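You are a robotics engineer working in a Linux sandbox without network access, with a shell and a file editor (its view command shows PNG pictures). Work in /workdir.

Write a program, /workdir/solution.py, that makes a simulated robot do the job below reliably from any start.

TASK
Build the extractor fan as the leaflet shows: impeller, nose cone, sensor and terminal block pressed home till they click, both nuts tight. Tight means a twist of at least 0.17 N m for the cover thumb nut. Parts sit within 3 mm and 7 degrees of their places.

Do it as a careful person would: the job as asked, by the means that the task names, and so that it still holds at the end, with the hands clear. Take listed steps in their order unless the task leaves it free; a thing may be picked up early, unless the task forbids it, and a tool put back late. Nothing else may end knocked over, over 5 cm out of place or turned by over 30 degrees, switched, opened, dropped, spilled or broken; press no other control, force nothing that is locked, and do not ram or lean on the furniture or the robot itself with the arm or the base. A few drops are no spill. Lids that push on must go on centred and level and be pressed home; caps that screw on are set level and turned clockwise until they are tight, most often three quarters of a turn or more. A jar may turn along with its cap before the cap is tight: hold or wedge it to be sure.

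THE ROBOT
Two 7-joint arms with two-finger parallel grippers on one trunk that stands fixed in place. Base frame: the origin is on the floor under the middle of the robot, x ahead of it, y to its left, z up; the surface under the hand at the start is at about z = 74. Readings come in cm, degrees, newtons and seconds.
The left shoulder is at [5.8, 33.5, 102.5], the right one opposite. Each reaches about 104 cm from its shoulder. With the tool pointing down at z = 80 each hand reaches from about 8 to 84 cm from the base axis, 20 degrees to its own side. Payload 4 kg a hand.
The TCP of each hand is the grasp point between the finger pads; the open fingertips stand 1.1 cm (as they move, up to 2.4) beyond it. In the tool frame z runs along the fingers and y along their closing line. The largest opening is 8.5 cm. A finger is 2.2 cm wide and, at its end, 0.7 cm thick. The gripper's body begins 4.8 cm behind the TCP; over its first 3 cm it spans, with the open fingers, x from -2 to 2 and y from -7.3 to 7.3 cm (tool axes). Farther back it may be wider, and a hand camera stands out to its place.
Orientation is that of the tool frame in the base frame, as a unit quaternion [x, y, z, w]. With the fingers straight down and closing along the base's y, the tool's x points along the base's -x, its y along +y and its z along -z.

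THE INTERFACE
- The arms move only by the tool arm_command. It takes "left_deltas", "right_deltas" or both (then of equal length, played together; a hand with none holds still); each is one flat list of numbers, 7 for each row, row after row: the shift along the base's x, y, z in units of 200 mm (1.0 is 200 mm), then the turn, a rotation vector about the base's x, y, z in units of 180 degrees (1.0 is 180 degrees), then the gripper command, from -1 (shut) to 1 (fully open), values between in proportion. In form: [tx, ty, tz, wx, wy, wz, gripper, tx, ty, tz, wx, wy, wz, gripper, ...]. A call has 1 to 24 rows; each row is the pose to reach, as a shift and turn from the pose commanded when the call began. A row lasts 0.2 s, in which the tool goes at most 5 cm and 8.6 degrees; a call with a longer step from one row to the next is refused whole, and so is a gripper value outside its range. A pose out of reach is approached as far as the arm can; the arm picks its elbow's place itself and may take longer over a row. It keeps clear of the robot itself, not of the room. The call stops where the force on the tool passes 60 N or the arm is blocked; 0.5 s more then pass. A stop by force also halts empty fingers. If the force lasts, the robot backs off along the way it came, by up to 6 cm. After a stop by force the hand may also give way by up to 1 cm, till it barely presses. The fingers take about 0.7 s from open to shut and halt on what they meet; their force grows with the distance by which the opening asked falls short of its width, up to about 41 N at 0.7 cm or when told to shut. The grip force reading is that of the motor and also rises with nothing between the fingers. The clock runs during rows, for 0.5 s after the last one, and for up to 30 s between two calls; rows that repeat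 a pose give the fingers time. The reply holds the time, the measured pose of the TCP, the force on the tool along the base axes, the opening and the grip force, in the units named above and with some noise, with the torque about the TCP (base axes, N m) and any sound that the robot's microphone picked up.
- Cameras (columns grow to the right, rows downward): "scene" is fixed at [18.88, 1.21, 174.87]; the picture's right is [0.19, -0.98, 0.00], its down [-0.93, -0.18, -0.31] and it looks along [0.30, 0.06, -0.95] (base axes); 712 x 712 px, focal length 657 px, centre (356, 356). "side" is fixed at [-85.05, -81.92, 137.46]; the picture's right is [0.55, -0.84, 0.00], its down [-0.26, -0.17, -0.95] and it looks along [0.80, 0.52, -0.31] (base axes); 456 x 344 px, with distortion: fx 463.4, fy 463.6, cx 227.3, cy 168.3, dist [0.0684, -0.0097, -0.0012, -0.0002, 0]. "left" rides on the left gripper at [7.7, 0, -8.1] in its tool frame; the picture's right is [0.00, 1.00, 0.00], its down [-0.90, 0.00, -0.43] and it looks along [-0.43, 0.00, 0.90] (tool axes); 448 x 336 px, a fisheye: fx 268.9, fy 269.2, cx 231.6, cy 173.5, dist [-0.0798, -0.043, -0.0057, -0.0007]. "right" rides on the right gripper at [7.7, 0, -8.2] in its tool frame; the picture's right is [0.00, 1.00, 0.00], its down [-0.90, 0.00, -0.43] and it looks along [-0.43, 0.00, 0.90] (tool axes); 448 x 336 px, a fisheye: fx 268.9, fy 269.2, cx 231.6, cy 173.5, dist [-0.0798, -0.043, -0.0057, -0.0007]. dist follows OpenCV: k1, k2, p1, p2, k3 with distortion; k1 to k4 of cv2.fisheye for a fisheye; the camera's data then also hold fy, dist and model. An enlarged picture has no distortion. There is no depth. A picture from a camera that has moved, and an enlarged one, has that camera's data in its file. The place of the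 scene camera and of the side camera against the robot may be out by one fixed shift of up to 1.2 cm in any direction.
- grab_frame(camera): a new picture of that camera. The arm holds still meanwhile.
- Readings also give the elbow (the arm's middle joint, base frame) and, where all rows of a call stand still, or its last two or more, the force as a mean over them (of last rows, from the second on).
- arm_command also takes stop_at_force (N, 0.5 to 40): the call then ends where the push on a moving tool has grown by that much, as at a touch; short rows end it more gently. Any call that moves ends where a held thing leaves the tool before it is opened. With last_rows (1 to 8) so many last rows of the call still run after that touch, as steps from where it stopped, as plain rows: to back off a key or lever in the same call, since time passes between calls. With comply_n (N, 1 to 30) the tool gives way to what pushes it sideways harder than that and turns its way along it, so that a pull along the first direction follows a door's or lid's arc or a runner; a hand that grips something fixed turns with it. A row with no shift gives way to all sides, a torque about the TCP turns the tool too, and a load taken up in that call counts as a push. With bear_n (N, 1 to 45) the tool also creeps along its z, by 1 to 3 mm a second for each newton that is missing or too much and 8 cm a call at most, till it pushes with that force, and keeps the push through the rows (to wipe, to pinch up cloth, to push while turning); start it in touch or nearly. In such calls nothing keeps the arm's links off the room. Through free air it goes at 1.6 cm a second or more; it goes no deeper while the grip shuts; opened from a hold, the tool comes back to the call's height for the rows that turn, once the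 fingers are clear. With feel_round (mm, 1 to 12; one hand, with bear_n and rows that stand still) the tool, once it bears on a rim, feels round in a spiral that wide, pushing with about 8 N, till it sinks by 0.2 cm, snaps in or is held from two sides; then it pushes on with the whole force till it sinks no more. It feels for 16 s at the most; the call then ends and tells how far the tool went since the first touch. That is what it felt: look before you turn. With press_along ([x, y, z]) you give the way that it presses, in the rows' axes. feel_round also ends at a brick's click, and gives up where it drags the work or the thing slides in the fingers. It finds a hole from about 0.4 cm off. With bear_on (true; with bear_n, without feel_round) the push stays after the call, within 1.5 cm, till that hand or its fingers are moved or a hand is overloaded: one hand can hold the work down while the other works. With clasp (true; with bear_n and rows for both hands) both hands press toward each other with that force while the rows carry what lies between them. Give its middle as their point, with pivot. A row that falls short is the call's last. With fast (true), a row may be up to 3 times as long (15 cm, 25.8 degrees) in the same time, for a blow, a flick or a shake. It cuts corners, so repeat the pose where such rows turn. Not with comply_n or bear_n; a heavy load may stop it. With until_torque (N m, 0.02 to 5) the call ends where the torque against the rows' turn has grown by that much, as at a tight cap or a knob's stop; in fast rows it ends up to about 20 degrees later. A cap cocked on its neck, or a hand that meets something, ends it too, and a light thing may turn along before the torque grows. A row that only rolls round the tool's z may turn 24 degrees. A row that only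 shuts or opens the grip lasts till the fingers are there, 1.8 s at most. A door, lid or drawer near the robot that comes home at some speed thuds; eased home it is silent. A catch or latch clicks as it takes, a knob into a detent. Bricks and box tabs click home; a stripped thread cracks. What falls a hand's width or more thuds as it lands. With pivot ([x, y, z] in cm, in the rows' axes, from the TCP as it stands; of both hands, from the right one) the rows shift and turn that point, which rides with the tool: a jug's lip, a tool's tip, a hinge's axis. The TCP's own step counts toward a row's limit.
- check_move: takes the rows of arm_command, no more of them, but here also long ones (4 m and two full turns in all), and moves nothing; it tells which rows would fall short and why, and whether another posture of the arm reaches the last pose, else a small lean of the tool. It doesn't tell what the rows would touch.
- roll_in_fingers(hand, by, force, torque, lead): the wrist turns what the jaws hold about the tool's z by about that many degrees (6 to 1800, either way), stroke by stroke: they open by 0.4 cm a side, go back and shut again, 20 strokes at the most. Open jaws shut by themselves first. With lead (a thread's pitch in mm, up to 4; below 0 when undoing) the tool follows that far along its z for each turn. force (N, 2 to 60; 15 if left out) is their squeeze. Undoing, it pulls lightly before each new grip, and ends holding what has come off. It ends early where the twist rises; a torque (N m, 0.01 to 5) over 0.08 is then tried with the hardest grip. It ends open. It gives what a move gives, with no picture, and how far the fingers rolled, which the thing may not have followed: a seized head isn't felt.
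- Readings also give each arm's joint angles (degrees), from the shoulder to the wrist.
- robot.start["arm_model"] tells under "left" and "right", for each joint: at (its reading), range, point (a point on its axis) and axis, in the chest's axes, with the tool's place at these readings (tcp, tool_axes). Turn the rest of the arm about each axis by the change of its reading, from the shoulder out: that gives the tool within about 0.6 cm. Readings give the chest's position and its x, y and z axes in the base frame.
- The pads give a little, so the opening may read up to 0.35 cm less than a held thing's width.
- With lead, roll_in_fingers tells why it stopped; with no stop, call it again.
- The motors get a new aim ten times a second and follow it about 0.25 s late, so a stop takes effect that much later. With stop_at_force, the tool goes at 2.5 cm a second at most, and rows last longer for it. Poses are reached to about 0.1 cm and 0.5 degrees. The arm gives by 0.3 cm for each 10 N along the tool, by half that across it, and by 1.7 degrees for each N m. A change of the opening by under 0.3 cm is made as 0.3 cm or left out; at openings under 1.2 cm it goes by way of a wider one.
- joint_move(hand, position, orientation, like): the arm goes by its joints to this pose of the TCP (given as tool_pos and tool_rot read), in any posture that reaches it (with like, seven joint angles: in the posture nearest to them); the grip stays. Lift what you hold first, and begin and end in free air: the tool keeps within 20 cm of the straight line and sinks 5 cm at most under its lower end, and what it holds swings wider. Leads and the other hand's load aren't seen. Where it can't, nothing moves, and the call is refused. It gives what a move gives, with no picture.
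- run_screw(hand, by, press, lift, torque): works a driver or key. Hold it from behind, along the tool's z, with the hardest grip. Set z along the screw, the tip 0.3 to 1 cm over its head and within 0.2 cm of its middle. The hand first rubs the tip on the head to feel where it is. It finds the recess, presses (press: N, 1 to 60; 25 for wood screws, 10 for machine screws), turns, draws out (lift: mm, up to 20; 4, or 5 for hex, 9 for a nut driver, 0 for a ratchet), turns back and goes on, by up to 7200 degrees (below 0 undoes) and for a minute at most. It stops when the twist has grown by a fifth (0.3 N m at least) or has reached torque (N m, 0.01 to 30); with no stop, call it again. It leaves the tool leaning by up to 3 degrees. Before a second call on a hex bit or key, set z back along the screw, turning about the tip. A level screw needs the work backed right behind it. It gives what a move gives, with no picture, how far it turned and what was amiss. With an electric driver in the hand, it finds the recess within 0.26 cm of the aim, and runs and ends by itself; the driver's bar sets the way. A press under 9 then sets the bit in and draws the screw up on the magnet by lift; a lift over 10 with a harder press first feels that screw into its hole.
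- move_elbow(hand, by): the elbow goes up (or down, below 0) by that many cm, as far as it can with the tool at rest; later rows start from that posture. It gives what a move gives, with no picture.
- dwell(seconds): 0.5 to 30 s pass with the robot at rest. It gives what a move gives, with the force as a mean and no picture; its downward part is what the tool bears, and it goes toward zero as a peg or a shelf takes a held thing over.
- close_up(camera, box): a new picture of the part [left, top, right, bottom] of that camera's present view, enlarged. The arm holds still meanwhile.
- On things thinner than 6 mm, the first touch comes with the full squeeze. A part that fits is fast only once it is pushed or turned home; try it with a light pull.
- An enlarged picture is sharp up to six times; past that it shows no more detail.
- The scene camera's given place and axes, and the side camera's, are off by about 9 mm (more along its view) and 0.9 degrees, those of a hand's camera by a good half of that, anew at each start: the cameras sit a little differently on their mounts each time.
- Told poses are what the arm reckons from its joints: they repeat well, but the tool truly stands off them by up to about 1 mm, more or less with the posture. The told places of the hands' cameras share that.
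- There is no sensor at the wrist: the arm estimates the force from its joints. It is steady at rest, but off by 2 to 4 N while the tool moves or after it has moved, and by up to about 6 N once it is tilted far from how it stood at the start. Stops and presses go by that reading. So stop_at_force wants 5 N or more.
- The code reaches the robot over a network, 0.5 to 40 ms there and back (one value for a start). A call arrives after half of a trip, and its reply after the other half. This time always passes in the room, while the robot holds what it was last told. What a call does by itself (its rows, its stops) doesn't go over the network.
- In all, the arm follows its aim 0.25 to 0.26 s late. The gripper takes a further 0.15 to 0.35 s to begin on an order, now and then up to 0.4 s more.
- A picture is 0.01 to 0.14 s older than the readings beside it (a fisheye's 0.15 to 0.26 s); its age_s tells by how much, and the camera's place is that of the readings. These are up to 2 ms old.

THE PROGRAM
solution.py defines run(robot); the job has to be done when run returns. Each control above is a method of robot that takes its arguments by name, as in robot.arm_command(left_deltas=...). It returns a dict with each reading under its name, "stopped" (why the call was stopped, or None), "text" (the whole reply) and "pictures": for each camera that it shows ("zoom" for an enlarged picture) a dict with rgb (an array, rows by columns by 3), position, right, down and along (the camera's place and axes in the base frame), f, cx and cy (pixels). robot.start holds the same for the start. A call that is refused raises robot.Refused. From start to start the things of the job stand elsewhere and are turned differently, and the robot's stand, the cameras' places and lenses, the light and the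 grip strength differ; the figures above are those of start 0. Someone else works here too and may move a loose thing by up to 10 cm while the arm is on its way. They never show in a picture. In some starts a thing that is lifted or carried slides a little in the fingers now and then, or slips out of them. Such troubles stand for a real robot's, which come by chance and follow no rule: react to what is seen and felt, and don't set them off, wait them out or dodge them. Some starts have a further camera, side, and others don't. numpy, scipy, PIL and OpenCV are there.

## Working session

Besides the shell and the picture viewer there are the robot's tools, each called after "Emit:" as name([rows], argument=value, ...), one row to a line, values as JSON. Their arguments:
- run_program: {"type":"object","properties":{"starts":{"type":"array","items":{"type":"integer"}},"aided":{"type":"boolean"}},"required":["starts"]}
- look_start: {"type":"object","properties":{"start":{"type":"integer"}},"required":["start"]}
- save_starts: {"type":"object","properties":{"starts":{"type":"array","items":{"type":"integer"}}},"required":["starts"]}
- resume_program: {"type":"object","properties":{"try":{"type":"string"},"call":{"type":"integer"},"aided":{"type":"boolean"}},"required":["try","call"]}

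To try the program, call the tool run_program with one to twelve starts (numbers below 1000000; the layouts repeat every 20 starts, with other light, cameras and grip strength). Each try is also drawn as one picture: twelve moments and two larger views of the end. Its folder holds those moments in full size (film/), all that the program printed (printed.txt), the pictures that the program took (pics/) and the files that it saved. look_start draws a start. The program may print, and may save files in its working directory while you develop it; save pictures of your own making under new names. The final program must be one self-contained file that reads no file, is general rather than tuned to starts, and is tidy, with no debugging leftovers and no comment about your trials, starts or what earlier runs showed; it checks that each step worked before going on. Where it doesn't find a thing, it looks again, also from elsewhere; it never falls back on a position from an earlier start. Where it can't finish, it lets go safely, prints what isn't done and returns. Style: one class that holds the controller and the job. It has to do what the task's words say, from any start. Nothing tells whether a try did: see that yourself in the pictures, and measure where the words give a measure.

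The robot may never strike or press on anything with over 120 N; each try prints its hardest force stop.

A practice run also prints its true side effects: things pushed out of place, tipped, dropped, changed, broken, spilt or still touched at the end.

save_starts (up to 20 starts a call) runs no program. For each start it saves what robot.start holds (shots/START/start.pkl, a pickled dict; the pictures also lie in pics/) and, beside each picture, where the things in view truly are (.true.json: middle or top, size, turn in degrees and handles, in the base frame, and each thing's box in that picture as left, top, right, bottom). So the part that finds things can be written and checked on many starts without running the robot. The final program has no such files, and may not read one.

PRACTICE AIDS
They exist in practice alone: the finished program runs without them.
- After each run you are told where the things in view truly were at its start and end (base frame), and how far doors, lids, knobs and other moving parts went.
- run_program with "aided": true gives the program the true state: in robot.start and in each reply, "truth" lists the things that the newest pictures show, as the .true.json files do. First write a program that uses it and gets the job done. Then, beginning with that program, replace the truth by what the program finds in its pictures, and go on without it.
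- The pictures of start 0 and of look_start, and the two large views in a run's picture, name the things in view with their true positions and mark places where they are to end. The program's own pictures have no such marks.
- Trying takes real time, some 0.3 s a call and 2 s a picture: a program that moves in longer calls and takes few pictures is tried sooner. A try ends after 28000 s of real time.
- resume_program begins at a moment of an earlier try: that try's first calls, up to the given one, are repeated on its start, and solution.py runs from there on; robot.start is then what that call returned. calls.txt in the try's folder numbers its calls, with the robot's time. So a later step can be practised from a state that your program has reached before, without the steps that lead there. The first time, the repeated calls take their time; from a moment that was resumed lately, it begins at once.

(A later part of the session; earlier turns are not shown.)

Emit:
run_program(starts=[104,105,106,107,108,109,110,111,112,113,114,115], aided=true)

```text
start 104: the program ran to its end; ended at 1116 s after 477 calls; force stops 0; side effects: none; picture: runs/046_start104/film.png
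truly, at the start (base frame, cm): fan back plate middle [41.6, 8.7, 78.1], turned -90.0 degrees; fan motor middle [38.1, 27.9, 76.3], turned 73.0 degrees; timer board middle [50.4, 28.9, 76.5], turned -87.0 degrees; capacitor middle [54.6, 34.0, 76.3], turned 126.0 degrees; fan cover middle [47.7, -23.5, 78.6], turned -107.0 degrees; impeller middle [35.4, 38.1, 75.7], turned -87.0 degrees; nose cone middle [46.4, 35.1, 75.1], turned 78.0 degrees; humidity sensor middle [47.4, 31.0, 75.0], turned -129.0 degrees; terminal block middle [50.4, 41.2, 75.0], turned -137.0 degrees; cover thumb nut middle [33.9, -29.0, 75.5], turned -129.0 degrees; cover thumb nut middle [35.9, -9.6, 75.5], turned 106.0 degrees; fan parts tray middle [42.6, 34.5, 74.7], turned -87.0 degrees; fan cover tray middle [44.3, -22.5, 74.6], turned -107.0 degrees; fan leaflet middle [73.9, 17.9, 87.3], turned -104.0 degrees
truly, at the end (base frame, cm): fan back plate middle [41.1, 8.8, 78.1], turned -94.0 degrees; fan motor middle [41.2, 8.8, 76.4], turned 65.0 degrees; timer board middle [42.0, 2.3, 76.6], turned -94.0 degrees; capacitor middle [37.1, 15.3, 76.4], turned 83.0 degrees; fan cover middle [41.1, 8.8, 78.7], turned -94.0 degrees; impeller middle [41.2, 8.7, 78.5], turned -91.0 degrees; nose cone middle [41.2, 8.8, 80.0], turned -16.0 degrees; humidity sensor middle [42.1, 15.1, 76.2], turned -93.0 degrees; terminal block middle [34.8, 9.2, 76.0], turned 86.0 degrees; cover thumb nut middle [47.9, 14.8, 82.4], turned -83.0 degrees; cover thumb nut middle [34.4, 2.8, 82.4], turned 149.0 degrees; fan parts tray middle [42.6, 34.5, 74.7], turned -87.0 degrees; fan cover tray middle [44.3, -22.5, 74.6], turned -107.0 degrees
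The fan is built.

start 105: the program ran to its end; ended at 1128 s after 481 calls; force stops 0; side effects: none; picture: runs/046_start105/film.png
truly, at the start (base frame, cm): fan back plate middle [42.7, 1.2, 78.1], turned -94.0 degrees; fan motor middle [34.9, 18.5, 76.3], turned -87.0 degrees; timer board middle [51.9, 19.3, 76.5], turned -87.0 degrees; capacitor middle [47.3, 32.1, 76.3], turned -87.0 degrees; fan cover middle [45.4, -25.1, 78.6], turned -64.0 degrees; impeller middle [39.9, 31.0, 75.7], turned 170.0 degrees; nose cone middle [42.4, 22.5, 75.1], turned 43.0 degrees; humidity sensor middle [54.5, 23.0, 75.0], turned -164.0 degrees; terminal block middle [55.9, 30.8, 75.0], turned -67.0 degrees; cover thumb nut middle [31.3, -27.0, 75.5], turned -64.0 degrees; cover thumb nut middle [33.1, -30.7, 75.5], turned -48.0 degrees; fan cover tray middle [42.3, -26.7, 74.6], turned -64.0 degrees; fan parts tray middle [44.1, 25.0, 74.7], turned -87.0 degrees; fan leaflet middle [77.1, 1.4, 87.3], turned -97.0 degrees
truly, at the end (base frame, cm): fan back plate middle [42.7, 1.1, 78.1], turned -94.0 degrees; fan motor middle [42.7, 1.1, 76.4], turned -84.0 degrees; timer board middle [43.4, -5.4, 76.6], turned -94.0 degrees; capacitor middle [38.6, 7.8, 76.4], turned -114.0 degrees; fan cover middle [42.6, 1.2, 78.7], turned -94.0 degrees; impeller middle [42.7, 1.1, 78.5], turned 166.0 degrees; nose cone middle [42.7, 1.1, 80.0], turned 40.0 degrees; humidity sensor middle [43.6, 7.5, 76.2], turned -94.0 degrees; terminal block middle [36.3, 1.6, 76.0], turned -94.0 degrees; cover thumb nut middle [49.5, 7.0, 82.4], turned -8.0 degrees; cover thumb nut middle [35.8, -4.8, 82.4], turned 42.0 degrees; fan cover tray middle [42.3, -26.7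, 74.6], turned -64.0 degrees; fan parts tray middle [44.1, 25.0, 74.7], turned -87.0 degrees
Trouble: the terminal block is not where it was.
The fan is built.

start 106: the program ran to its end; ended at 1202 s after 518 calls; force stops 0; side effects: none; picture: runs/046_start106/film.png
truly, at the start (base frame, cm): fan back plate middle [42.1, -4.1, 78.1], turned -81.0 degrees; fan motor middle [33.5, 19.1, 76.3], turned -93.0 degrees; timer board middle [50.5, 18.4, 76.5], turned -93.0 degrees; capacitor middle [49.2, 26.9, 76.3], turned 141.0 degrees; fan cover middle [47.4, -30.9, 78.6], turned -100.0 degrees; impeller middle [34.8, 31.4, 75.7], turned -18.0 degrees; nose cone middle [44.7, 17.6, 75.1], turned 9.0 degrees; humidity sensor middle [38.0, 21.4, 75.0], turned -110.0 degrees; terminal block middle [41.0, 17.0, 75.0], turned -71.0 degrees; cover thumb nut middle [32.9, -18.2, 75.5], turned 149.0 degrees; cover thumb nut middle [33.3, -35.7, 75.5], turned 161.0 degrees; fan parts tray middle [43.3, 24.7, 74.7], turned -93.0 degrees; fan leaflet middle [75.8, 4.7, 87.3], turned -93.0 degrees; fan cover tray middle [43.9, -30.2, 74.6], turned -100.0 degrees
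truly, at the end (base frame, cm): fan back plate middle [42.1, -4.2, 78.1], turned -83.0 degrees; fan motor middle [42.1, -4.2, 76.4], turned -88.0 degrees; timer board middle [44.1, -10.4, 76.6], turned -83.0 degrees; capacitor middle [36.8, 1.5, 76.4], turned 124.0 degrees; fan cover middle [42.1, -4.2, 78.7], turned -83.0 degrees; impeller middle [42.1, -4.2, 78.5], turned -22.0 degrees; nose cone middle [42.1, -4.2, 80.0], turned -18.0 degrees; humidity sensor middle [41.8, 2.2, 76.2], turned 97.0 degrees; terminal block middle [35.8, -5.0, 76.0], turned 97.0 degrees; cover thumb nut middle [47.6, 2.9, 82.4], turned -152.0 degrees; cover thumb nut middle [36.5, -11.3, 82.4], turned -155.0 degrees; fan cover tray middle [43.9, -30.2, 74.6], turned -100.0 degrees; fan parts tray middle [43.3, 24.7, 74.7], turned -93.0 degrees
Trouble: the cover left the fingers.
The fan is built.

start 107: the program ran to its end; ended at 4117 s after 1280 calls; force stops 0; side effects: none; picture: runs/046_start107/film.png
truly, at the start (base frame, cm): fan back plate middle [40.3, 5.6, 78.1], turned -83.0 degrees; fan motor middle [37.2, 23.7, 76.3], turned -79.0 degrees; timer board middle [53.8, 27.0, 76.5], turned -79.0 degrees; capacitor middle [45.0, 37.9, 76.3], turned -65.0 degrees; fan cover middle [47.6, -22.4, 78.6], turned -89.0 degrees; impeller middle [37.7, 34.0, 75.7], turned -79.0 degrees; nose cone middle [44.5, 25.1, 75.1], turned -79.0 degrees; humidity sensor middle [43.2, 28.8, 75.0], turned -153.0 degrees; terminal block middle [53.5, 33.1, 75.0], turned -13.0 degrees; cover thumb nut middle [34.2, -14.0, 75.5], turned -22.0 degrees; cover thumb nut middle [35.3, -28.4, 75.5], turned -134.0 degrees; fan parts tray middle [45.3, 31.4, 74.7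], turned -79.0 degrees; fan cover tray middle [44.1, -22.4, 74.6], turned -89.0 degrees; fan leaflet middle [79.1, -2.3, 87.3], turned -102.0 degrees
truly, at the end (base frame, cm): fan back plate middle [40.3, 5.6, 78.1], turned -83.0 degrees; fan motor middle [40.1, 23.0, 76.3], turned -81.0 degrees; timer board middle [53.8, 27.0, 76.5], turned -79.0 degrees; capacitor middle [45.0, 37.9, 76.3], turned -65.0 degrees; fan cover middle [47.6, -22.4, 78.6], turned -89.0 degrees; impeller middle [37.7, 34.0, 75.7], turned -79.0 degrees; nose cone middle [44.5, 25.1, 75.1], turned -79.0 degrees; humidity sensor middle [43.2, 28.8, 75.0], turned -132.0 degrees; terminal block middle [53.5, 33.1, 75.0], turned -13.0 degrees; cover thumb nut middle [34.2, -14.0, 75.5], turned -22.0 degrees; cover thumb nut middle [35.3, -28.4, 75.5], turned -134.0 degrees; fan parts tray middle [45.3, 31.4, 74.7], turned -79.0 degrees; fan cover tray middle [44.1, -22.4, 74.6], turned -89.0 degrees
Trouble: the motor is not where it was.
Trouble: the motor was not found.
Trouble: the motor was not found.
Trouble: the motor was not found.
Trouble: the motor was not found.
Trouble: the motor was not found.
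Not done: motor, impeller, nose cone, timer board, capacitor, sensor, terminal block, cover, first nut, second nut

start 108: the program ran to its end; ended at 1150 s after 487 calls; force stops 0; side effects: none; picture: runs/046_start108/film.png
truly, at the start (base frame, cm): fan back plate middle [41.2, 2.3, 78.1], turned -98.0 degrees; fan motor middle [32.3, 22.8, 76.3], turned -102.0 degrees; timer board middle [50.1, 22.6, 76.5], turned -85.0 degrees; capacitor middle [48.0, 26.0, 76.3], turned -113.0 degrees; fan cover middle [48.6, -22.0, 78.6], turned -88.0 degrees; impeller middle [43.4, 34.2, 75.7], turned -54.0 degrees; nose cone middle [40.6, 21.7, 75.1], turned -85.0 degrees; humidity sensor middle [51.3, 37.0, 75.0], turned -112.0 degrees; terminal block middle [54.0, 28.3, 75.0], turned 147.0 degrees; cover thumb nut middle [33.8, -13.8, 75.5], turned -83.0 degrees; cover thumb nut middle [37.4, -31.2, 75.5], turned 53.0 degrees; fan cover tray middle [45.1, -22.1, 74.6], turned -88.0 degrees; fan leaflet middle [79.5, -1.8, 87.3], turned -94.0 degrees; fan parts tray middle [42.1, 27.9, 74.7], turned -85.0 degrees
truly, at the end (base frame, cm): fan back plate middle [41.1, 2.3, 78.1], turned -99.0 degrees; fan motor middle [41.1, 2.2, 76.4], turned -109.0 degrees; timer board middle [41.3, -4.2, 76.6], turned -99.0 degrees; capacitor middle [37.6, 9.2, 76.4], turned -114.0 degrees; fan cover middle [41.1, 2.3, 78.7], turned -99.0 degrees; impeller middle [41.1, 2.2, 78.5], turned -59.0 degrees; nose cone middle [41.1, 2.2, 80.0], turned -93.0 degrees; humidity sensor middle [42.6, 8.5, 76.2], turned -99.0 degrees; terminal block middle [34.8, 3.3, 76.0], turned -99.0 degrees; cover thumb nut middle [48.4, 7.6, 82.4], turned -36.0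 degrees; cover thumb nut middle [33.8, -3.0, 82.4], turned 95.0 degrees; fan parts tray middle [42.1, 27.9, 74.7], turned -85.0 degrees; fan cover tray middle [45.1, -22.1, 74.6], turned -88.0 degrees
Trouble: the timer board is not in its seat.
The fan is built.

start 109: the program ran to its end; ended at 1063 s after 468 calls; force stops 0; side effects: none; picture: runs/046_start109/film.png
truly, at the start (base frame, cm): fan back plate middle [41.5, -7.5, 78.1], turned -89.0 degrees; fan motor middle [42.3, 11.6, 76.3], turned -171.0 degrees; timer board middle [52.3, 11.9, 76.5], turned -88.0 degrees; capacitor middle [55.4, 15.8, 76.3], turned 57.0 degrees; fan cover middle [46.3, -36.5, 78.6], turned -112.0 degrees; impeller middle [34.8, 22.3, 75.7], turned 5.0 degrees; nose cone middle [51.7, 15.4, 75.1], turned -177.0 degrees; humidity sensor middle [45.8, 25.6, 75.0], turned -107.0 degrees; terminal block middle [46.2, 16.7, 75.0], turned 104.0 degrees; cover thumb nut middle [37.9, -27.4, 75.5], turned -100.0 degrees; cover thumb nut middle [32.1, -35.7, 75.5], turned -112.0 degrees; fan cover tray middle [43.1, -35.2, 74.6], turned -112.0 degrees; fan parts tray middle [44.6, 17.7, 74.7], turned -88.0 degrees; fan leaflet middle [75.6, -19.5, 87.3], turned -100.0 degrees
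truly, at the end (base frame, cm): fan back plate middle [41.6, -7.8, 78.1], turned -91.0 degrees; fan motor middle [41.6, -7.8, 76.4], turned -176.0 degrees; timer board middle [42.8, -14.2, 76.6], turned -91.0 degrees; capacitor middle [37.2, -1.4, 76.4], turned 46.0 degrees; fan cover middle [41.6, -7.8, 78.7], turned -91.0 degrees; impeller middle [41.7, -7.8, 78.5], turned 1.0 degrees; nose cone middle [41.6, -7.8, 80.0], turned -178.0 degrees; humidity sensor middle [42.2, -1.4, 76.2], turned -91.0 degrees; terminal block middle [35.3, -7.7, 76.0], turned 89.0 degrees; cover thumb nut middle [35.1, -14.1, 82.4], turned -59.0 degrees; cover thumb nut middle [48.1, -1.4, 82.4], turned -64.0 degrees; fan cover tray middle [43.1, -35.2, 74.6], turned -112.0 degrees; fan parts tray middle [44.6, 17.7, 74.7], turned -88.0 degrees
The fan is built.

start 110: the program ran to its end; ended at 1184 s after 490 calls; force stops 0; side effects: none; picture: runs/046_start110/film.png
truly, at the start (base frame, cm): fan back plate middle [43.6, 5.2, 78.1], turned -90.0 degrees; fan motor middle [37.4, 23.5, 76.3], turned 152.0 degrees; timer board middle [51.4, 26.3, 76.5], turned -86.0 degrees; capacitor middle [52.3, 32.1, 76.3], turned 57.0 degrees; fan cover middle [46.2, -17.8, 78.6], turned -94.0 degrees; impeller middle [36.2, 35.2, 75.7], turned -86.0 degrees; nose cone middle [43.2, 27.7, 75.1], turned 112.0 degrees; humidity sensor middle [52.5, 40.8, 75.0], turned -82.0 degrees; terminal block middle [56.6, 24.0, 75.0], turned -88.0 degrees; cover thumb nut middle [30.3, -14.7, 75.5], turned -127.0 degrees; cover thumb nut middle [34.3, -26.0, 75.5], turned 73.0 degrees; fan parts tray middle [43.5, 31.8, 74.7], turned -86.0 degrees; fan cover tray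 middle [42.7, -17.5, 74.6], turned -94.0 degrees; fan leaflet middle [76.4, 18.7, 87.3], turned -103.0 degrees
truly, at the end (base frame, cm): fan back plate middle [43.5, 5.1, 78.1], turned -90.0 degrees; fan motor middle [43.5, 5.1, 76.4], turned 152.0 degrees; timer board middle [44.6, -1.3, 76.6], turned -90.0 degrees; capacitor middle [39.0, 11.5, 76.4], turned 24.0 degrees; fan cover middle [43.5, 5.2, 78.7], turned -90.0 degrees; impeller middle [43.5, 5.1, 78.5], turned -88.0 degrees; nose cone middle [43.5, 5.1, 80.0], turned 109.0 degrees; humidity sensor middle [44.0, 11.5, 76.2], turned -91.0 degrees; terminal block middle [37.1, 5.2, 76.0], turned 90.0 degrees; cover thumb nut middle [49.9, 11.5, 82.4], turned -84.0 degrees; cover thumb nut middle [37.0, -1.2, 82.4], turned 120.0 degrees; fan parts tray middle [43.5, 31.8, 74.7], turned -86.0 degrees; fan cover tray middle [42.7, -17.5, 74.6], turned -94.0 degrees
Trouble: the cover is not where it was.
The fan is built.

start 111: the program ran to its end; ended at 1088 s after 466 calls; force stops 0; side effects: none; picture: runs/046_start111/film.png
truly, at the start (base frame, cm): fan back plate middle [49.9, -0.1, 78.1], turned -100.0 degrees; fan motor middle [45.3, 23.3, 76.3], turned -79.0 degrees; timer board middle [62.0, 26.6, 76.5], turned -79.0 degrees; capacitor middle [51.6, 23.4, 76.3], turned 64.0 degrees; fan cover middle [55.6, -28.5, 78.6], turned -102.0 degrees; impeller middle [43.4, 35.9, 75.7], turned 151.0 degrees; nose cone middle [52.1, 28.8, 75.1], turned -75.0 degrees; humidity sensor middle [55.1, 32.8, 75.0], turned -135.0 degrees; terminal block middle [63.2, 33.7, 75.0], turned 130.0 degrees; cover thumb nut middle [43.4, -21.3, 75.5], turned -102.0 degrees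; cover thumb nut middle [43.3, -31.0, 75.5], turned -135.0 degrees; fan parts tray middle [53.5, 31.0, 74.7], turned -79.0 degrees; fan cover tray middle [52.2, -27.8, 74.6], turned -102.0 degrees; fan leaflet middle [87.9, 10.8, 87.3], turned -106.0 degrees
truly, at the end (base frame, cm): fan back plate middle [50.0, 0.2, 78.1], turned -101.0 degrees; fan motor middle [50.0, 0.1, 76.4], turned -76.0 degrees; timer board middle [50.0, -6.4, 76.6], turned -100.0 degrees; capacitor middle [46.7, 7.2, 76.4], turned 29.0 degrees; fan cover middle [50.1, 0.2, 78.7], turned -101.0 degrees; impeller middle [50.0, 0.1, 78.5], turned 144.0 degrees; nose cone middle [50.0, 0.1, 80.0], turned -136.0 degrees; humidity sensor middle [51.7, 6.3, 76.2], turned -102.0 degrees; terminal block middle [43.8, 1.3, 76.0], turned 79.0 degrees; cover thumb nut middle [42.5, -4.9, 82.4], turned -37.0 degrees; cover thumb nut middle [57.5, 5.2, 82.4], turned -82.0 degrees; fan parts tray middle [53.5, 31.0, 74.7], turned -79.0 degrees; fan cover tray middle [52.2, -27.8, 74.6], turned -102.0 degrees
The fan is built.

start 112: the program ran to its end; ended at 1070 s after 458 calls; force stops 0; side effects: none; picture: runs/046_start112/film.png
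truly, at the start (base frame, cm): fan back plate middle [47.1, -2.1, 78.1], turned -70.0 degrees; fan motor middle [39.4, 18.1, 76.3], turned -88.0 degrees; timer board middle [56.4, 18.8, 76.5], turned -88.0 degrees; capacitor middle [49.5, 30.5, 76.3], turned -44.0 degrees; fan cover middle [54.6, -27.9, 78.6], turned -88.0 degrees; impeller middle [41.5, 28.2, 75.7], turned -88.0 degrees; nose cone middle [49.1, 20.6, 75.1], turned -71.0 degrees; humidity sensor middle [58.8, 16.0, 75.0], turned -109.0 degrees; terminal block middle [60.1, 27.1, 75.0], turned 91.0 degrees; cover thumb nut middle [41.4, -20.0, 75.5], turned -9.0 degrees; cover thumb nut middle [39.0, -29.9, 75.5], turned 142.0 degrees; fan parts tray middle [48.7, 24.5, 74.7], turned -88.0 degrees; fan cover tray middle [51.2, -28.0, 74.6], turned -88.0 degrees
truly, at the end (base frame, cm): fan back plate middle [47.3, -2.4, 78.1], turned -72.0 degrees; fan motor middle [47.3, -2.4, 76.4], turned -95.0 degrees; timer board middle [50.5, -8.1, 76.6], turned -72.0 degrees; capacitor middle [41.1, 2.2, 76.4], turned -46.0 degrees; fan cover middle [47.3, -2.4, 78.7], turned -72.0 degrees; impeller middle [47.3, -2.4, 78.5], turned -84.0 degrees; nose cone middle [47.3, -2.4, 80.0], turned -81.0 degrees; humidity sensor middle [45.8, 3.8, 76.2], turned -72.0 degrees; terminal block middle [41.3, -4.4, 76.0], turned 108.0 degrees; cover thumb nut middle [51.4, 5.7, 82.4], turned 50.0 degrees; cover thumb nut middle [43.2, -10.5, 82.4], turned -166.0 degrees; fan cover tray middle [51.2, -28.0, 74.6], turned -88.0 degrees; fan parts tray middle [48.7, 24.5, 74.7], turned -88.0 degrees
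The fan is built.

start 113: the program ran to its end; ended at 1323 s after 568 calls; force stops 0; side effects: none; picture: runs/046_start113/film.png
truly, at the start (base frame, cm): fan back plate middle [53.1, 12.9, 78.1], turned -88.0 degrees; fan motor middle [46.2, 32.1, 76.3], turned -79.0 degrees; timer board middle [62.8, 35.5, 76.5], turned -79.0 degrees; capacitor middle [57.7, 41.8, 76.3], turned -76.0 degrees; fan cover middle [58.6, -13.7, 78.6], turned -102.0 degrees; impeller middle [49.9, 43.0, 75.7], turned -171.0 degrees; nose cone middle [65.9, 40.7, 75.1], turned 151.0 degrees; humidity sensor middle [57.1, 36.5, 75.0], turned -128.0 degrees; terminal block middle [57.8, 31.2, 75.0], turned 6.0 degrees; cover thumb nut middle [41.0, -19.5, 75.5], turned 162.0 degrees; cover thumb nut middle [44.4, -10.5, 75.5], turned -174.0 degrees; fan parts tray middle [54.3, 39.8, 74.7], turned -79.0 degrees; fan cover tray middle [55.2, -13.0, 74.6], turned -102.0 degrees
truly, at the end (base frame, cm): fan back plate middle [53.2, 13.0, 78.1], turned -89.0 degrees; fan motor middle [53.3, 13.0, 76.4], turned -85.0 degrees; timer board middle [54.6, 6.7, 76.6], turned -89.0 degrees; capacitor middle [48.6, 19.2, 76.4], turned -155.0 degrees; fan cover middle [53.3, 13.0, 78.7], turned -89.0 degrees; impeller middle [53.3, 13.0, 78.5], turned 148.0 degrees; nose cone middle [53.3, 13.0, 80.0], turned 130.0 degrees; humidity sensor middle [53.6, 19.4, 76.2], turned -89.0 degrees; terminal block middle [46.9, 12.9, 76.0], turned -89.0 degrees; cover thumb nut middle [47.0, 6.5, 82.4], turned -131.0 degrees; cover thumb nut middle [59.5, 19.5, 82.4], turned -25.0 degrees; fan parts tray middle [54.3, 39.8, 74.7], turned -79.0 degrees
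Trouble: the fingers met something at the terminal block.
Trouble: the first nut is not where it was.
Trouble: the fingers missed the second nut.
The fan is built.

start 114: the program ran to its end; ended at 1051 s after 443 calls; force stops 0; side effects: none; picture: runs/046_start114/film.png
truly, at the start (base frame, cm): fan back plate middle [58.6, -1.2, 78.1], turned -88.0 degrees; fan motor middle [52.4, 16.7, 76.3], turned 176.0 degrees; timer board middle [65.9, 18.7, 76.5], turned -81.0 degrees; capacitor middle [56.7, 27.4, 76.3], turned -1.0 degrees; fan cover middle [62.6, -27.6, 78.6], turned -83.0 degrees; impeller middle [50.0, 26.2, 75.7], turned -81.0 degrees; nose cone middle [60.6, 17.8, 75.1], turned 159.0 degrees; humidity sensor middle [69.7, 24.4, 75.0], turned -147.0 degrees; terminal block middle [65.0, 31.6, 75.0], turned 21.0 degrees; cover thumb nut middle [48.8, -21.0, 75.5], turned 89.0 degrees; cover thumb nut middle [47.0, -35.7, 75.5], turned 132.0 degrees; fan parts tray middle [57.6, 23.4, 74.7], turned -81.0 degrees; fan cover tray middle [59.1, -28.0, 74.6], turned -83.0 degrees
truly, at the end (base frame, cm): fan back plate middle [58.5, -1.4, 78.1], turned -88.0 degrees; fan motor middle [58.5, -1.4, 76.4], turned -178.0 degrees; timer board middle [59.9, -7.8, 76.6], turned -88.0 degrees; capacitor middle [53.8, 4.8, 76.4], turned -22.0 degrees; fan cover middle [58.5, -1.4, 78.7], turned -89.0 degrees; impeller middle [58.5, -1.4, 78.5], turned -85.0 degrees; nose cone middle [58.5, -1.4, 80.0], turned 160.0 degrees; humidity sensor middle [58.8, 5.0, 76.2], turned -88.0 degrees; terminal block middle [52.1, -1.6, 76.0], turned 91.0 degrees; cover thumb nut middle [52.3, -8.0, 82.4], turned 142.0 degrees; cover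 thumb nut middle [64.7, 5.2, 82.4], turned -37.0 degrees; fan cover tray middle [59.1, -28.0, 74.6], turned -83.0 degrees; fan parts tray middle [57.6, 23.4, 74.7], turned -81.0 degrees
The fan is built.

start 115: the program ran to its end; ended at 1028 s after 429 calls; force stops 0; side effects: none; picture: runs/046_start115/film.png
truly, at the start (base frame, cm): fan back plate middle [42.7, 3.5, 78.1], turned -101.0 degrees; fan motor middle [33.7, 24.9, 76.3], turned -80.0 degrees; timer board middle [50.5, 27.7, 76.5], turned -80.0 degrees; capacitor middle [50.6, 35.9, 76.3], turned -69.0 degrees; fan cover middle [49.2, -24.2, 78.6], turned -82.0 degrees; impeller middle [31.7, 37.6, 75.7], turned 74.0 degrees; nose cone middle [45.9, 30.5, 75.1], turned -62.0 degrees; humidity sensor middle [41.9, 31.9, 75.0], turned -145.0 degrees; terminal block middle [44.6, 25.4, 75.0], turned 105.0 degrees; cover thumb nut middle [34.9, -26.2, 75.5], turned 102.0 degrees; cover thumb nut middle [37.6, -32.9, 75.5], turned -100.0 degrees; fan parts tray middle [42.1, 32.4, 74.7], turned -80.0 degrees; fan cover tray middle [45.8, -24.7, 74.6], turned -82.0 degrees; fan leaflet middle [79.1, 3.7, 87.3], turned -98.0 degrees
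truly, at the end (base frame, cm): fan back plate middle [42.9, 3.1, 78.1], turned -103.0 degrees; fan motor middle [43.0, 3.2, 76.4], turned -88.0 degrees; timer board middle [42.6, -3.4, 76.6], turned -103.0 degrees; capacitor middle [40.0, 10.3, 76.4], turned -110.0 degrees; fan cover middle [43.0, 3.1, 78.7], turned -103.0 degrees; impeller middle [43.0, 3.2, 78.5], turned 69.0 degrees; nose cone middle [43.0, 3.2, 80.0], turned -66.0 degrees; humidity sensor middle [44.9, 9.2, 76.2], turned -103.0 degrees; terminal block middle [36.8, 4.6, 76.0], turned -103.0 degrees; cover thumb nut middle [35.2, -1.6, 82.4], turned 160.0 degrees; cover thumb nut middle [50.7, 7.9, 82.4], turned -60.0 degrees; fan parts tray middle [42.1, 32.4, 74.7], turned -80.0 degrees; fan cover tray middle [45.8, -24.7, 74.6], turned -82.0 degrees
The fan is built.
```

```bash
cd /workdir; awk '/MARK install motor/{f=1} f' runs/046_start107/log.txt | grep -E '^(#|!!)' | grep -v "scan\[<genexpr>\] [a-ln-z]" | head -40 | cut -c1-165
```

```text
# MARK install motor 62 t 138.10 cpu 51.14
# choose present left motor seating_grasps 1.23 open 5.20 hd -21 lean 0 strain 0.13
# choose pick left motor seating_grasps 1.23 open 5.20 hd -21 lean 0 strain 0.13
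# fit[pick] motor LOST 0.14 | err[-3.16  0.84  0.04] yaw=-81.0 tilt=0 foot=74.4
!! Trouble: the motor is not where it was.
# scan[find_plate] plate [0.75 0.24] | err[-0.1  -0.01  0.09] yaw=-83.0 tilt=0 foot=74.0
# fit[find_plate] plate 0.88 [ 0.02 -0.01  0.  ] [ 0.   0.  -0.3] | err[-0.08 -0.02  0.09] yaw=-83.0 tilt=0 foot=74.0
# scan[look_again] parts tray [0.97 0.53] | err[-0.04  0.15 -0.07] yaw=-79.0 tilt=0 foot=74.0
# fit[look_again] parts tray 1.00 [ 0.04  0.03 -0.01] [0.  0.  0.4] | err[-0.    0.18 -0.08] yaw=-79.0 tilt=0 foot=74.0
# fit[take_stock] impeller 0.90 [ 0.01  0.   -0.  ] [ 0. -0.  1.] | err[-0.09  0.09  0.07] yaw=-79.0 tilt=0 foot=74.4
# fit[take_stock] timer board 0.48 [-0.05  0.15 -0.  ] [-0.  -0.  -4.8] | err[-0.35  0.14  0.04] yaw=-79.0 tilt=0 foot=74.4
# fit[take_stock] terminal block 0.81 [-0.    0.03 -0.  ] [ 0.  -0.   0.4] | err[-0.1  -0.08  0.02] yaw=-13.0 tilt=90 foot=74.4
# fit[take_stock] capacitor 0.77 [ 0.04  0.01 -0.  ] [ 0.  -0.   5.3] | err[-0.06  0.09  0.04] yaw=-65.0 tilt=0 foot=74.4
# fit[take_stock] sensor 0.93 [ 0.01 -0.04 -0.  ] [-0.   0.   0.4] | err[-0.2   0.04  0.02] yaw=-132.0 tilt=90 foot=74.4
# scan[<genexpr>] motor [0.85 0.54 0.35] | err[-0.2  -0.02  0.04] yaw=-81.0 tilt=0 foot=74.4
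# fit[take_stock] nose cone 0.91 [ 0.03 -0.08  0.  ] [-0.   0.   6.3] | err[-0.17  0.1   0.09] yaw=-79.0 tilt=0 foot=74.4
# MARK install motor 74 t 170.90 cpu 68.64
# scan[<genexpr>] motor [0.83 0.56 0.15] | err[-0.06 -0.06  0.04] yaw=-81.0 tilt=0 foot=74.4
# scan[<genexpr>] motor [0.63 0.59 0.49] | err[12.64 10.04  0.73] yaw=-81.0 tilt=0 foot=74.4
# scan[<genexpr>] motor [0.56 0.5  0.48] | err[12.84  9.74  0.04] yaw=-81.0 tilt=0 foot=74.4
# scan[<genexpr>] motor [0.72 0.68 0.62] | err[-0.56  0.74 -0.28] yaw=-81.0 tilt=0 foot=74.4
# scan[<genexpr>] motor [0.97 0.55 0.18] | err[-0.06 -0.06  0.04] yaw=-81.0 tilt=0 foot=74.4
# scan[<genexpr>] motor [1.22] | err[-0.16  0.04  0.04] yaw=-81.0 tilt=0 foot=74.4
# scan[<genexpr>] motor [0.87] | err[-0.16 -0.06  0.04] yaw=-81.0 tilt=0 foot=74.4
# scan[<genexpr>] motor [1.09] | err[ 0.04 -0.06  0.04] yaw=-81.0 tilt=0 foot=74.4
# scan[<genexpr>] motor [0.93] | err[0.44 0.44 1.04] yaw=-81.0 tilt=0 foot=74.4
# scan[<genexpr>] motor [0.71] | err[-0.06 -0.16  1.04] yaw=-81.0 tilt=0 foot=74.4
# scan[<genexpr>] motor [0.83] | err[ 0.24 -0.56  1.04] yaw=-81.0 tilt=0 foot=74.4
# scan[<genexpr>] motor [0.9] | err[0.24 0.34 0.66] yaw=-81.0 tilt=0 foot=74.4
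# scan[<genexpr>] motor [0.6] | err[ 0.04 -0.16  0.66] yaw=-81.0 tilt=0 foot=74.4
# scan[<genexpr>] motor [0.94] | err[ 0.14 -0.46  0.66] yaw=-81.0 tilt=0 foot=74.4
# scan[<genexpr>] motor [0.83] | err[0.64 0.54 1.66] yaw=-81.0 tilt=0 foot=74.4
# scan[<genexpr>] motor [0.45] | err[ 0.54 -0.06  1.66] yaw=-81.0 tilt=0 foot=74.4
# scan[<genexpr>] motor [0.87] | err[ 0.44 -0.86  1.66] yaw=-81.0 tilt=0 foot=74.4
# scan[<genexpr>] motor [0.46] | err[0.54 0.44 0.66] yaw=-81.0 tilt=0 foot=74.4
# scan[<genexpr>] motor [0.38] | err[ 0.14 -0.36  0.66] yaw=-81.0 tilt=0 foot=74.4
# scan[<genexpr>] motor [0.38] | err[ 1.44 -1.66  0.66] yaw=-81.0 tilt=0 foot=74.4
# scan[<genexpr>] motor [0.39] | err[0.24 0.04 1.66] yaw=-81.0 tilt=0 foot=74.4
# scan[<genexpr>] motor [0.29] | err[ 0.14 -0.06  1.66] yaw=-81.0 tilt=0 foot=74.4
# scan[<genexpr>] motor [0.35] | err[ 1.64 -2.16  1.66] yaw=-81.0 tilt=0 foot=74.4
```

```bash
cd /workdir; ls runs/046_start107 | head -100; grep -n "EXAMINE\|MARK\|not found" runs/046_start107/log.txt | head -60
```

```text
calls.txt
d0007.jpg
d0031.jpg
d0037.jpg
d0061.jpg
d0065.jpg
d0070.jpg
d0073.jpg
d0080.jpg
d0083.jpg
d0086.jpg
d0089.jpg
d0098.jpg
d0110.jpg
d0119.jpg
d0128.jpg
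d0140.jpg
d0149.jpg
d0158.jpg
d0170.jpg
d0179.jpg
d0192.jpg
d0201.jpg
d0213.jpg
d0222.jpg
d0231.jpg
d0243.jpg
d0255.jpg
d0267.jpg
d0276.jpg
d0285.jpg
d0298.jpg
d0307.jpg
d0318.jpg
d0321.jpg
d0328.jpg
d0337.jpg
d0346.jpg
d0358.jpg
d0368.jpg
d0377.jpg
d0389.jpg
d0398.jpg
d0407.jpg
d0419.jpg
d0428.jpg
d0440.jpg
d0450.jpg
d0459.jpg
d0471.jpg
d0480.jpg
d0490.jpg
d0502.jpg
d0514.jpg
d0527.jpg
d0536.jpg
d0547.jpg
d0550.jpg
d0557.jpg
d0560.jpg
d0563.jpg
d0566.jpg
d0575.jpg
d0587.jpg
d0596.jpg
d0605.jpg
d0617.jpg
d0626.jpg
d0638.jpg
d0647.jpg
d0659.jpg
d0669.jpg
d0681.jpg
d0691.jpg
d0701.jpg
d0713.jpg
d0725.jpg
d0737.jpg
d0746.jpg
d0759.jpg
d0768.jpg
d0779.jpg
d0782.jpg
d0789.jpg
d0792.jpg
d0795.jpg
d0798.jpg
d0807.jpg
d0819.jpg
d0828.jpg
d0837.jpg
d0849.jpg
d0858.jpg
d0867.jpg
d0879.jpg
d0888.jpg
d0900.jpg
d0910.jpg
d0919.jpg
d0931.jpg
100:# MARK install motor 62 t 138.10 cpu 51.14
134:# MARK install motor 74 t 170.90 cpu 68.64
235:# EXAMINE motor [40.04 22.94 76.34] True [(0.58, 0)] rest [(0.56, 1.0)] | err[-0.11  0.04  0.04] yaw=-81.0 tilt=0 foot=74.4 my tilt 0
328:# EXAMINE motor [52.84 32.14 76.02] False [(0.19, 0)] rest [(0.08, 1.0)]
477:# EXAMINE motor [40.22  5.58 76.48] False [(0.35, 0)] rest [(0.27, -0.73)]
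571:# EXAMINE motor [53.9  33.48 76.34] False [(0.19, 0)] rest [(0.1, 1.0)]
664:# EXAMINE motor [51.2  33.28 76.34] False [(0.22, 0)] rest [(0.14, 1.0)]
757:# EXAMINE motor [42.9  29.18 76.34] False [(0.18, 0)] rest [(0.12, -0.73)]
858:# EXAMINE motor [ 55.72 -11.42  76.02] False [(0.3, 0)] rest [(0.31, -0.73)]
951:# EXAMINE motor [35.22 18.78 76.34] False [(0.19, 0)] rest [(0.12, 0.0)]
1044:# EXAMINE motor [32.72 21.38 75.94] False [(0.24, 0)] rest [(0.13, -0.73)]
1145:# EXAMINE motor [55.4  44.18 76.02] False [(0.25, 0)] rest [(0.15, -0.0)]
1238:# EXAMINE motor [30.7  39.48 76.02] False [(0.23, 0)] rest [(0.19, -0.0)]
1340:# EXAMINE motor [22.5  47.28 75.94] False [(0.25, 0)] rest [(0.13, 1.0)]
1433:# EXAMINE motor [35.   20.38 77.03] False [(0.2, 0)] rest [(0.12, -0.73)]
1534:# EXAMINE motor [10.82 -9.72 75.94] False [(0.11, 0)] rest [(0.04, -0.0)]
1627:# EXAMINE motor [ 8.82 -9.32 75.94] False [(0.06, 0)] rest [(0.01, 1.0)]
1720:# EXAMINE motor [20.42 16.08 75.62] False [(0.23, 0)] rest [(0.13, -0.73)]
1821:# EXAMINE motor [72.02  4.18 75.62] False [(0.37, 0)] rest [(0.27, 0.0)]
1918:# EXAMINE motor [73.22  3.18 75.62] False [(0.43, 0)] rest [(0.25, -0.73)]
2019:# EXAMINE motor [55.4  32.68 76.34] False [(0.2, 0)] rest [(0.1, -0.73)]
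2112:# EXAMINE motor [54.1  35.88 77.03] False [(0.21, 0)] rest [(0.13, 1.0)]
2205:# EXAMINE motor [53.2  30.08 76.34] False [(0.19, 0)] rest [(0.09, -0.73)]
2307:# EXAMINE motor [ 31.33 -32.11  76.02] False [(0.26, 0)] rest [(0.13, 0.0)]
2400:# EXAMINE motor [ 21.13 -19.61  75.94] False [(0.27, 0)] rest [(0.11, -0.73)]
2401:!! Trouble: the motor was not found.
2428:# MARK install motor 322 t 969.10 cpu 538.62
2529:# EXAMINE motor [39.94 23.04 76.34] False [(0.53, 0)] rest [(0.47, 1.0)]
2622:# EXAMINE motor [52.74 32.14 76.02] False [(0.21, 0)] rest [(0.07, -0.73)]
2715:# EXAMINE motor [53.04 33.84 76.34] False [(0.19, 0)] rest [(0.11, 1.0)]
2872:# EXAMINE motor [40.21  5.56 76.48] False [(0.34, 0)] rest [(0.21, -0.73)]
2966:# EXAMINE motor [51.19 33.43 76.34] False [(0.27, 0)] rest [(0.09, -0.73)]
3059:# EXAMINE motor [42.89 29.23 76.34] False [(0.19, 0)] rest [(0.13, -0.73)]
3160:# EXAMINE motor [ 55.71 -11.44  76.02] False [(0.31, 0)] rest [(0.3, -0.73)]
3253:# EXAMINE motor [35.21 18.76 76.34] False [(0.21, 0)] rest [(0.14, -0.73)]
3346:# EXAMINE motor [32.51 22.26 76.34] False [(0.21, 0)] rest [(0.08, -0.73)]
3447:# EXAMINE motor [55.39 44.23 76.02] False [(0.25, 0)] rest [(0.13, -0.0)]
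3540:# EXAMINE motor [30.79 39.43 76.02] False [(0.22, 0)] rest [(0.18, -0.73)]
3641:# EXAMINE motor [35.09 20.33 77.03] False [(0.2, 0)] rest [(0.13, -0.73)]
3735:# EXAMINE motor [22.59 47.03 75.94] False [(0.23, 0)] rest [(0.19, 0.0)]
3828:# EXAMINE motor [20.09 48.43 75.94] False [(0.22, 0)] rest [(0.13, -0.73)]
3929:# EXAMINE motor [10.51 -9.64 75.94] False [(0.13, 0)] rest [(0.06, 0.0)]
4022:# EXAMINE motor [20.31  0.56 75.62] False [(0.21, 0)] rest [(0.12, -0.73)]
4116:# EXAMINE motor [20.51 15.96 75.62] False [(0.22, 0)] rest [(0.19, -0.0)]
4210:# EXAMINE motor [71.91  4.16 75.62] False [(0.35, 0)] rest [(0.33, -0.0)]
4311:# EXAMINE motor [54.09 35.83 77.03] False [(0.21, 0)] rest [(0.1, -0.73)]
4413:# EXAMINE motor [ 31.33 -32.11  76.02] False [(0.25, 0)] rest [(0.13, 1.0)]
4506:# EXAMINE motor [ 21.23 -19.61  75.94] False [(0.23, 0)] rest [(0.1, -0.73)]
4507:!! Trouble: the motor was not found.
4534:# MARK install motor 551 t 1723.50 cpu 991.91
4635:# EXAMINE motor [39.94 23.04 76.34] True [(0.57, 0)] rest [(0.55, 1.0)] | err[-0.07  0.    0.04] yaw=-81.0 tilt=0 foot=74.4 my tilt 0
4728:# EXAMINE motor [52.74 32.14 76.02] False [(0.23, 0)] rest [(0.1, -0.73)]
4821:# EXAMINE motor [53.04 33.84 76.34] False [(0.2, 0)] rest [(0.14, -0.73)]
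4978:# EXAMINE motor [40.18  5.6  76.48] False [(0.32, 0)] rest [(0.24, -0.73)]
5071:# EXAMINE motor [51.21 33.32 76.34] False [(0.24, 0)] rest [(0.08, -0.73)]
5164:# EXAMINE motor [54.41 32.92 76.34] False [(0.22, 0)] rest [(0.09, -0.73)]
5265:# EXAMINE motor [35.18 18.8  76.34] False [(0.23, 0)] rest [(0.14, 0.0)]
5358:# EXAMINE motor [32.48 22.5  75.94] False [(0.21, 0)] rest [(0.1, -0.73)]
5459:# EXAMINE motor [55.61 44.12 76.02] False [(0.24, 0)] rest [(0.15, -0.0)]
5552:# EXAMINE motor [30.71 39.42 76.02] False [(0.29, 0)] rest [(0.14, -0.73)]
```

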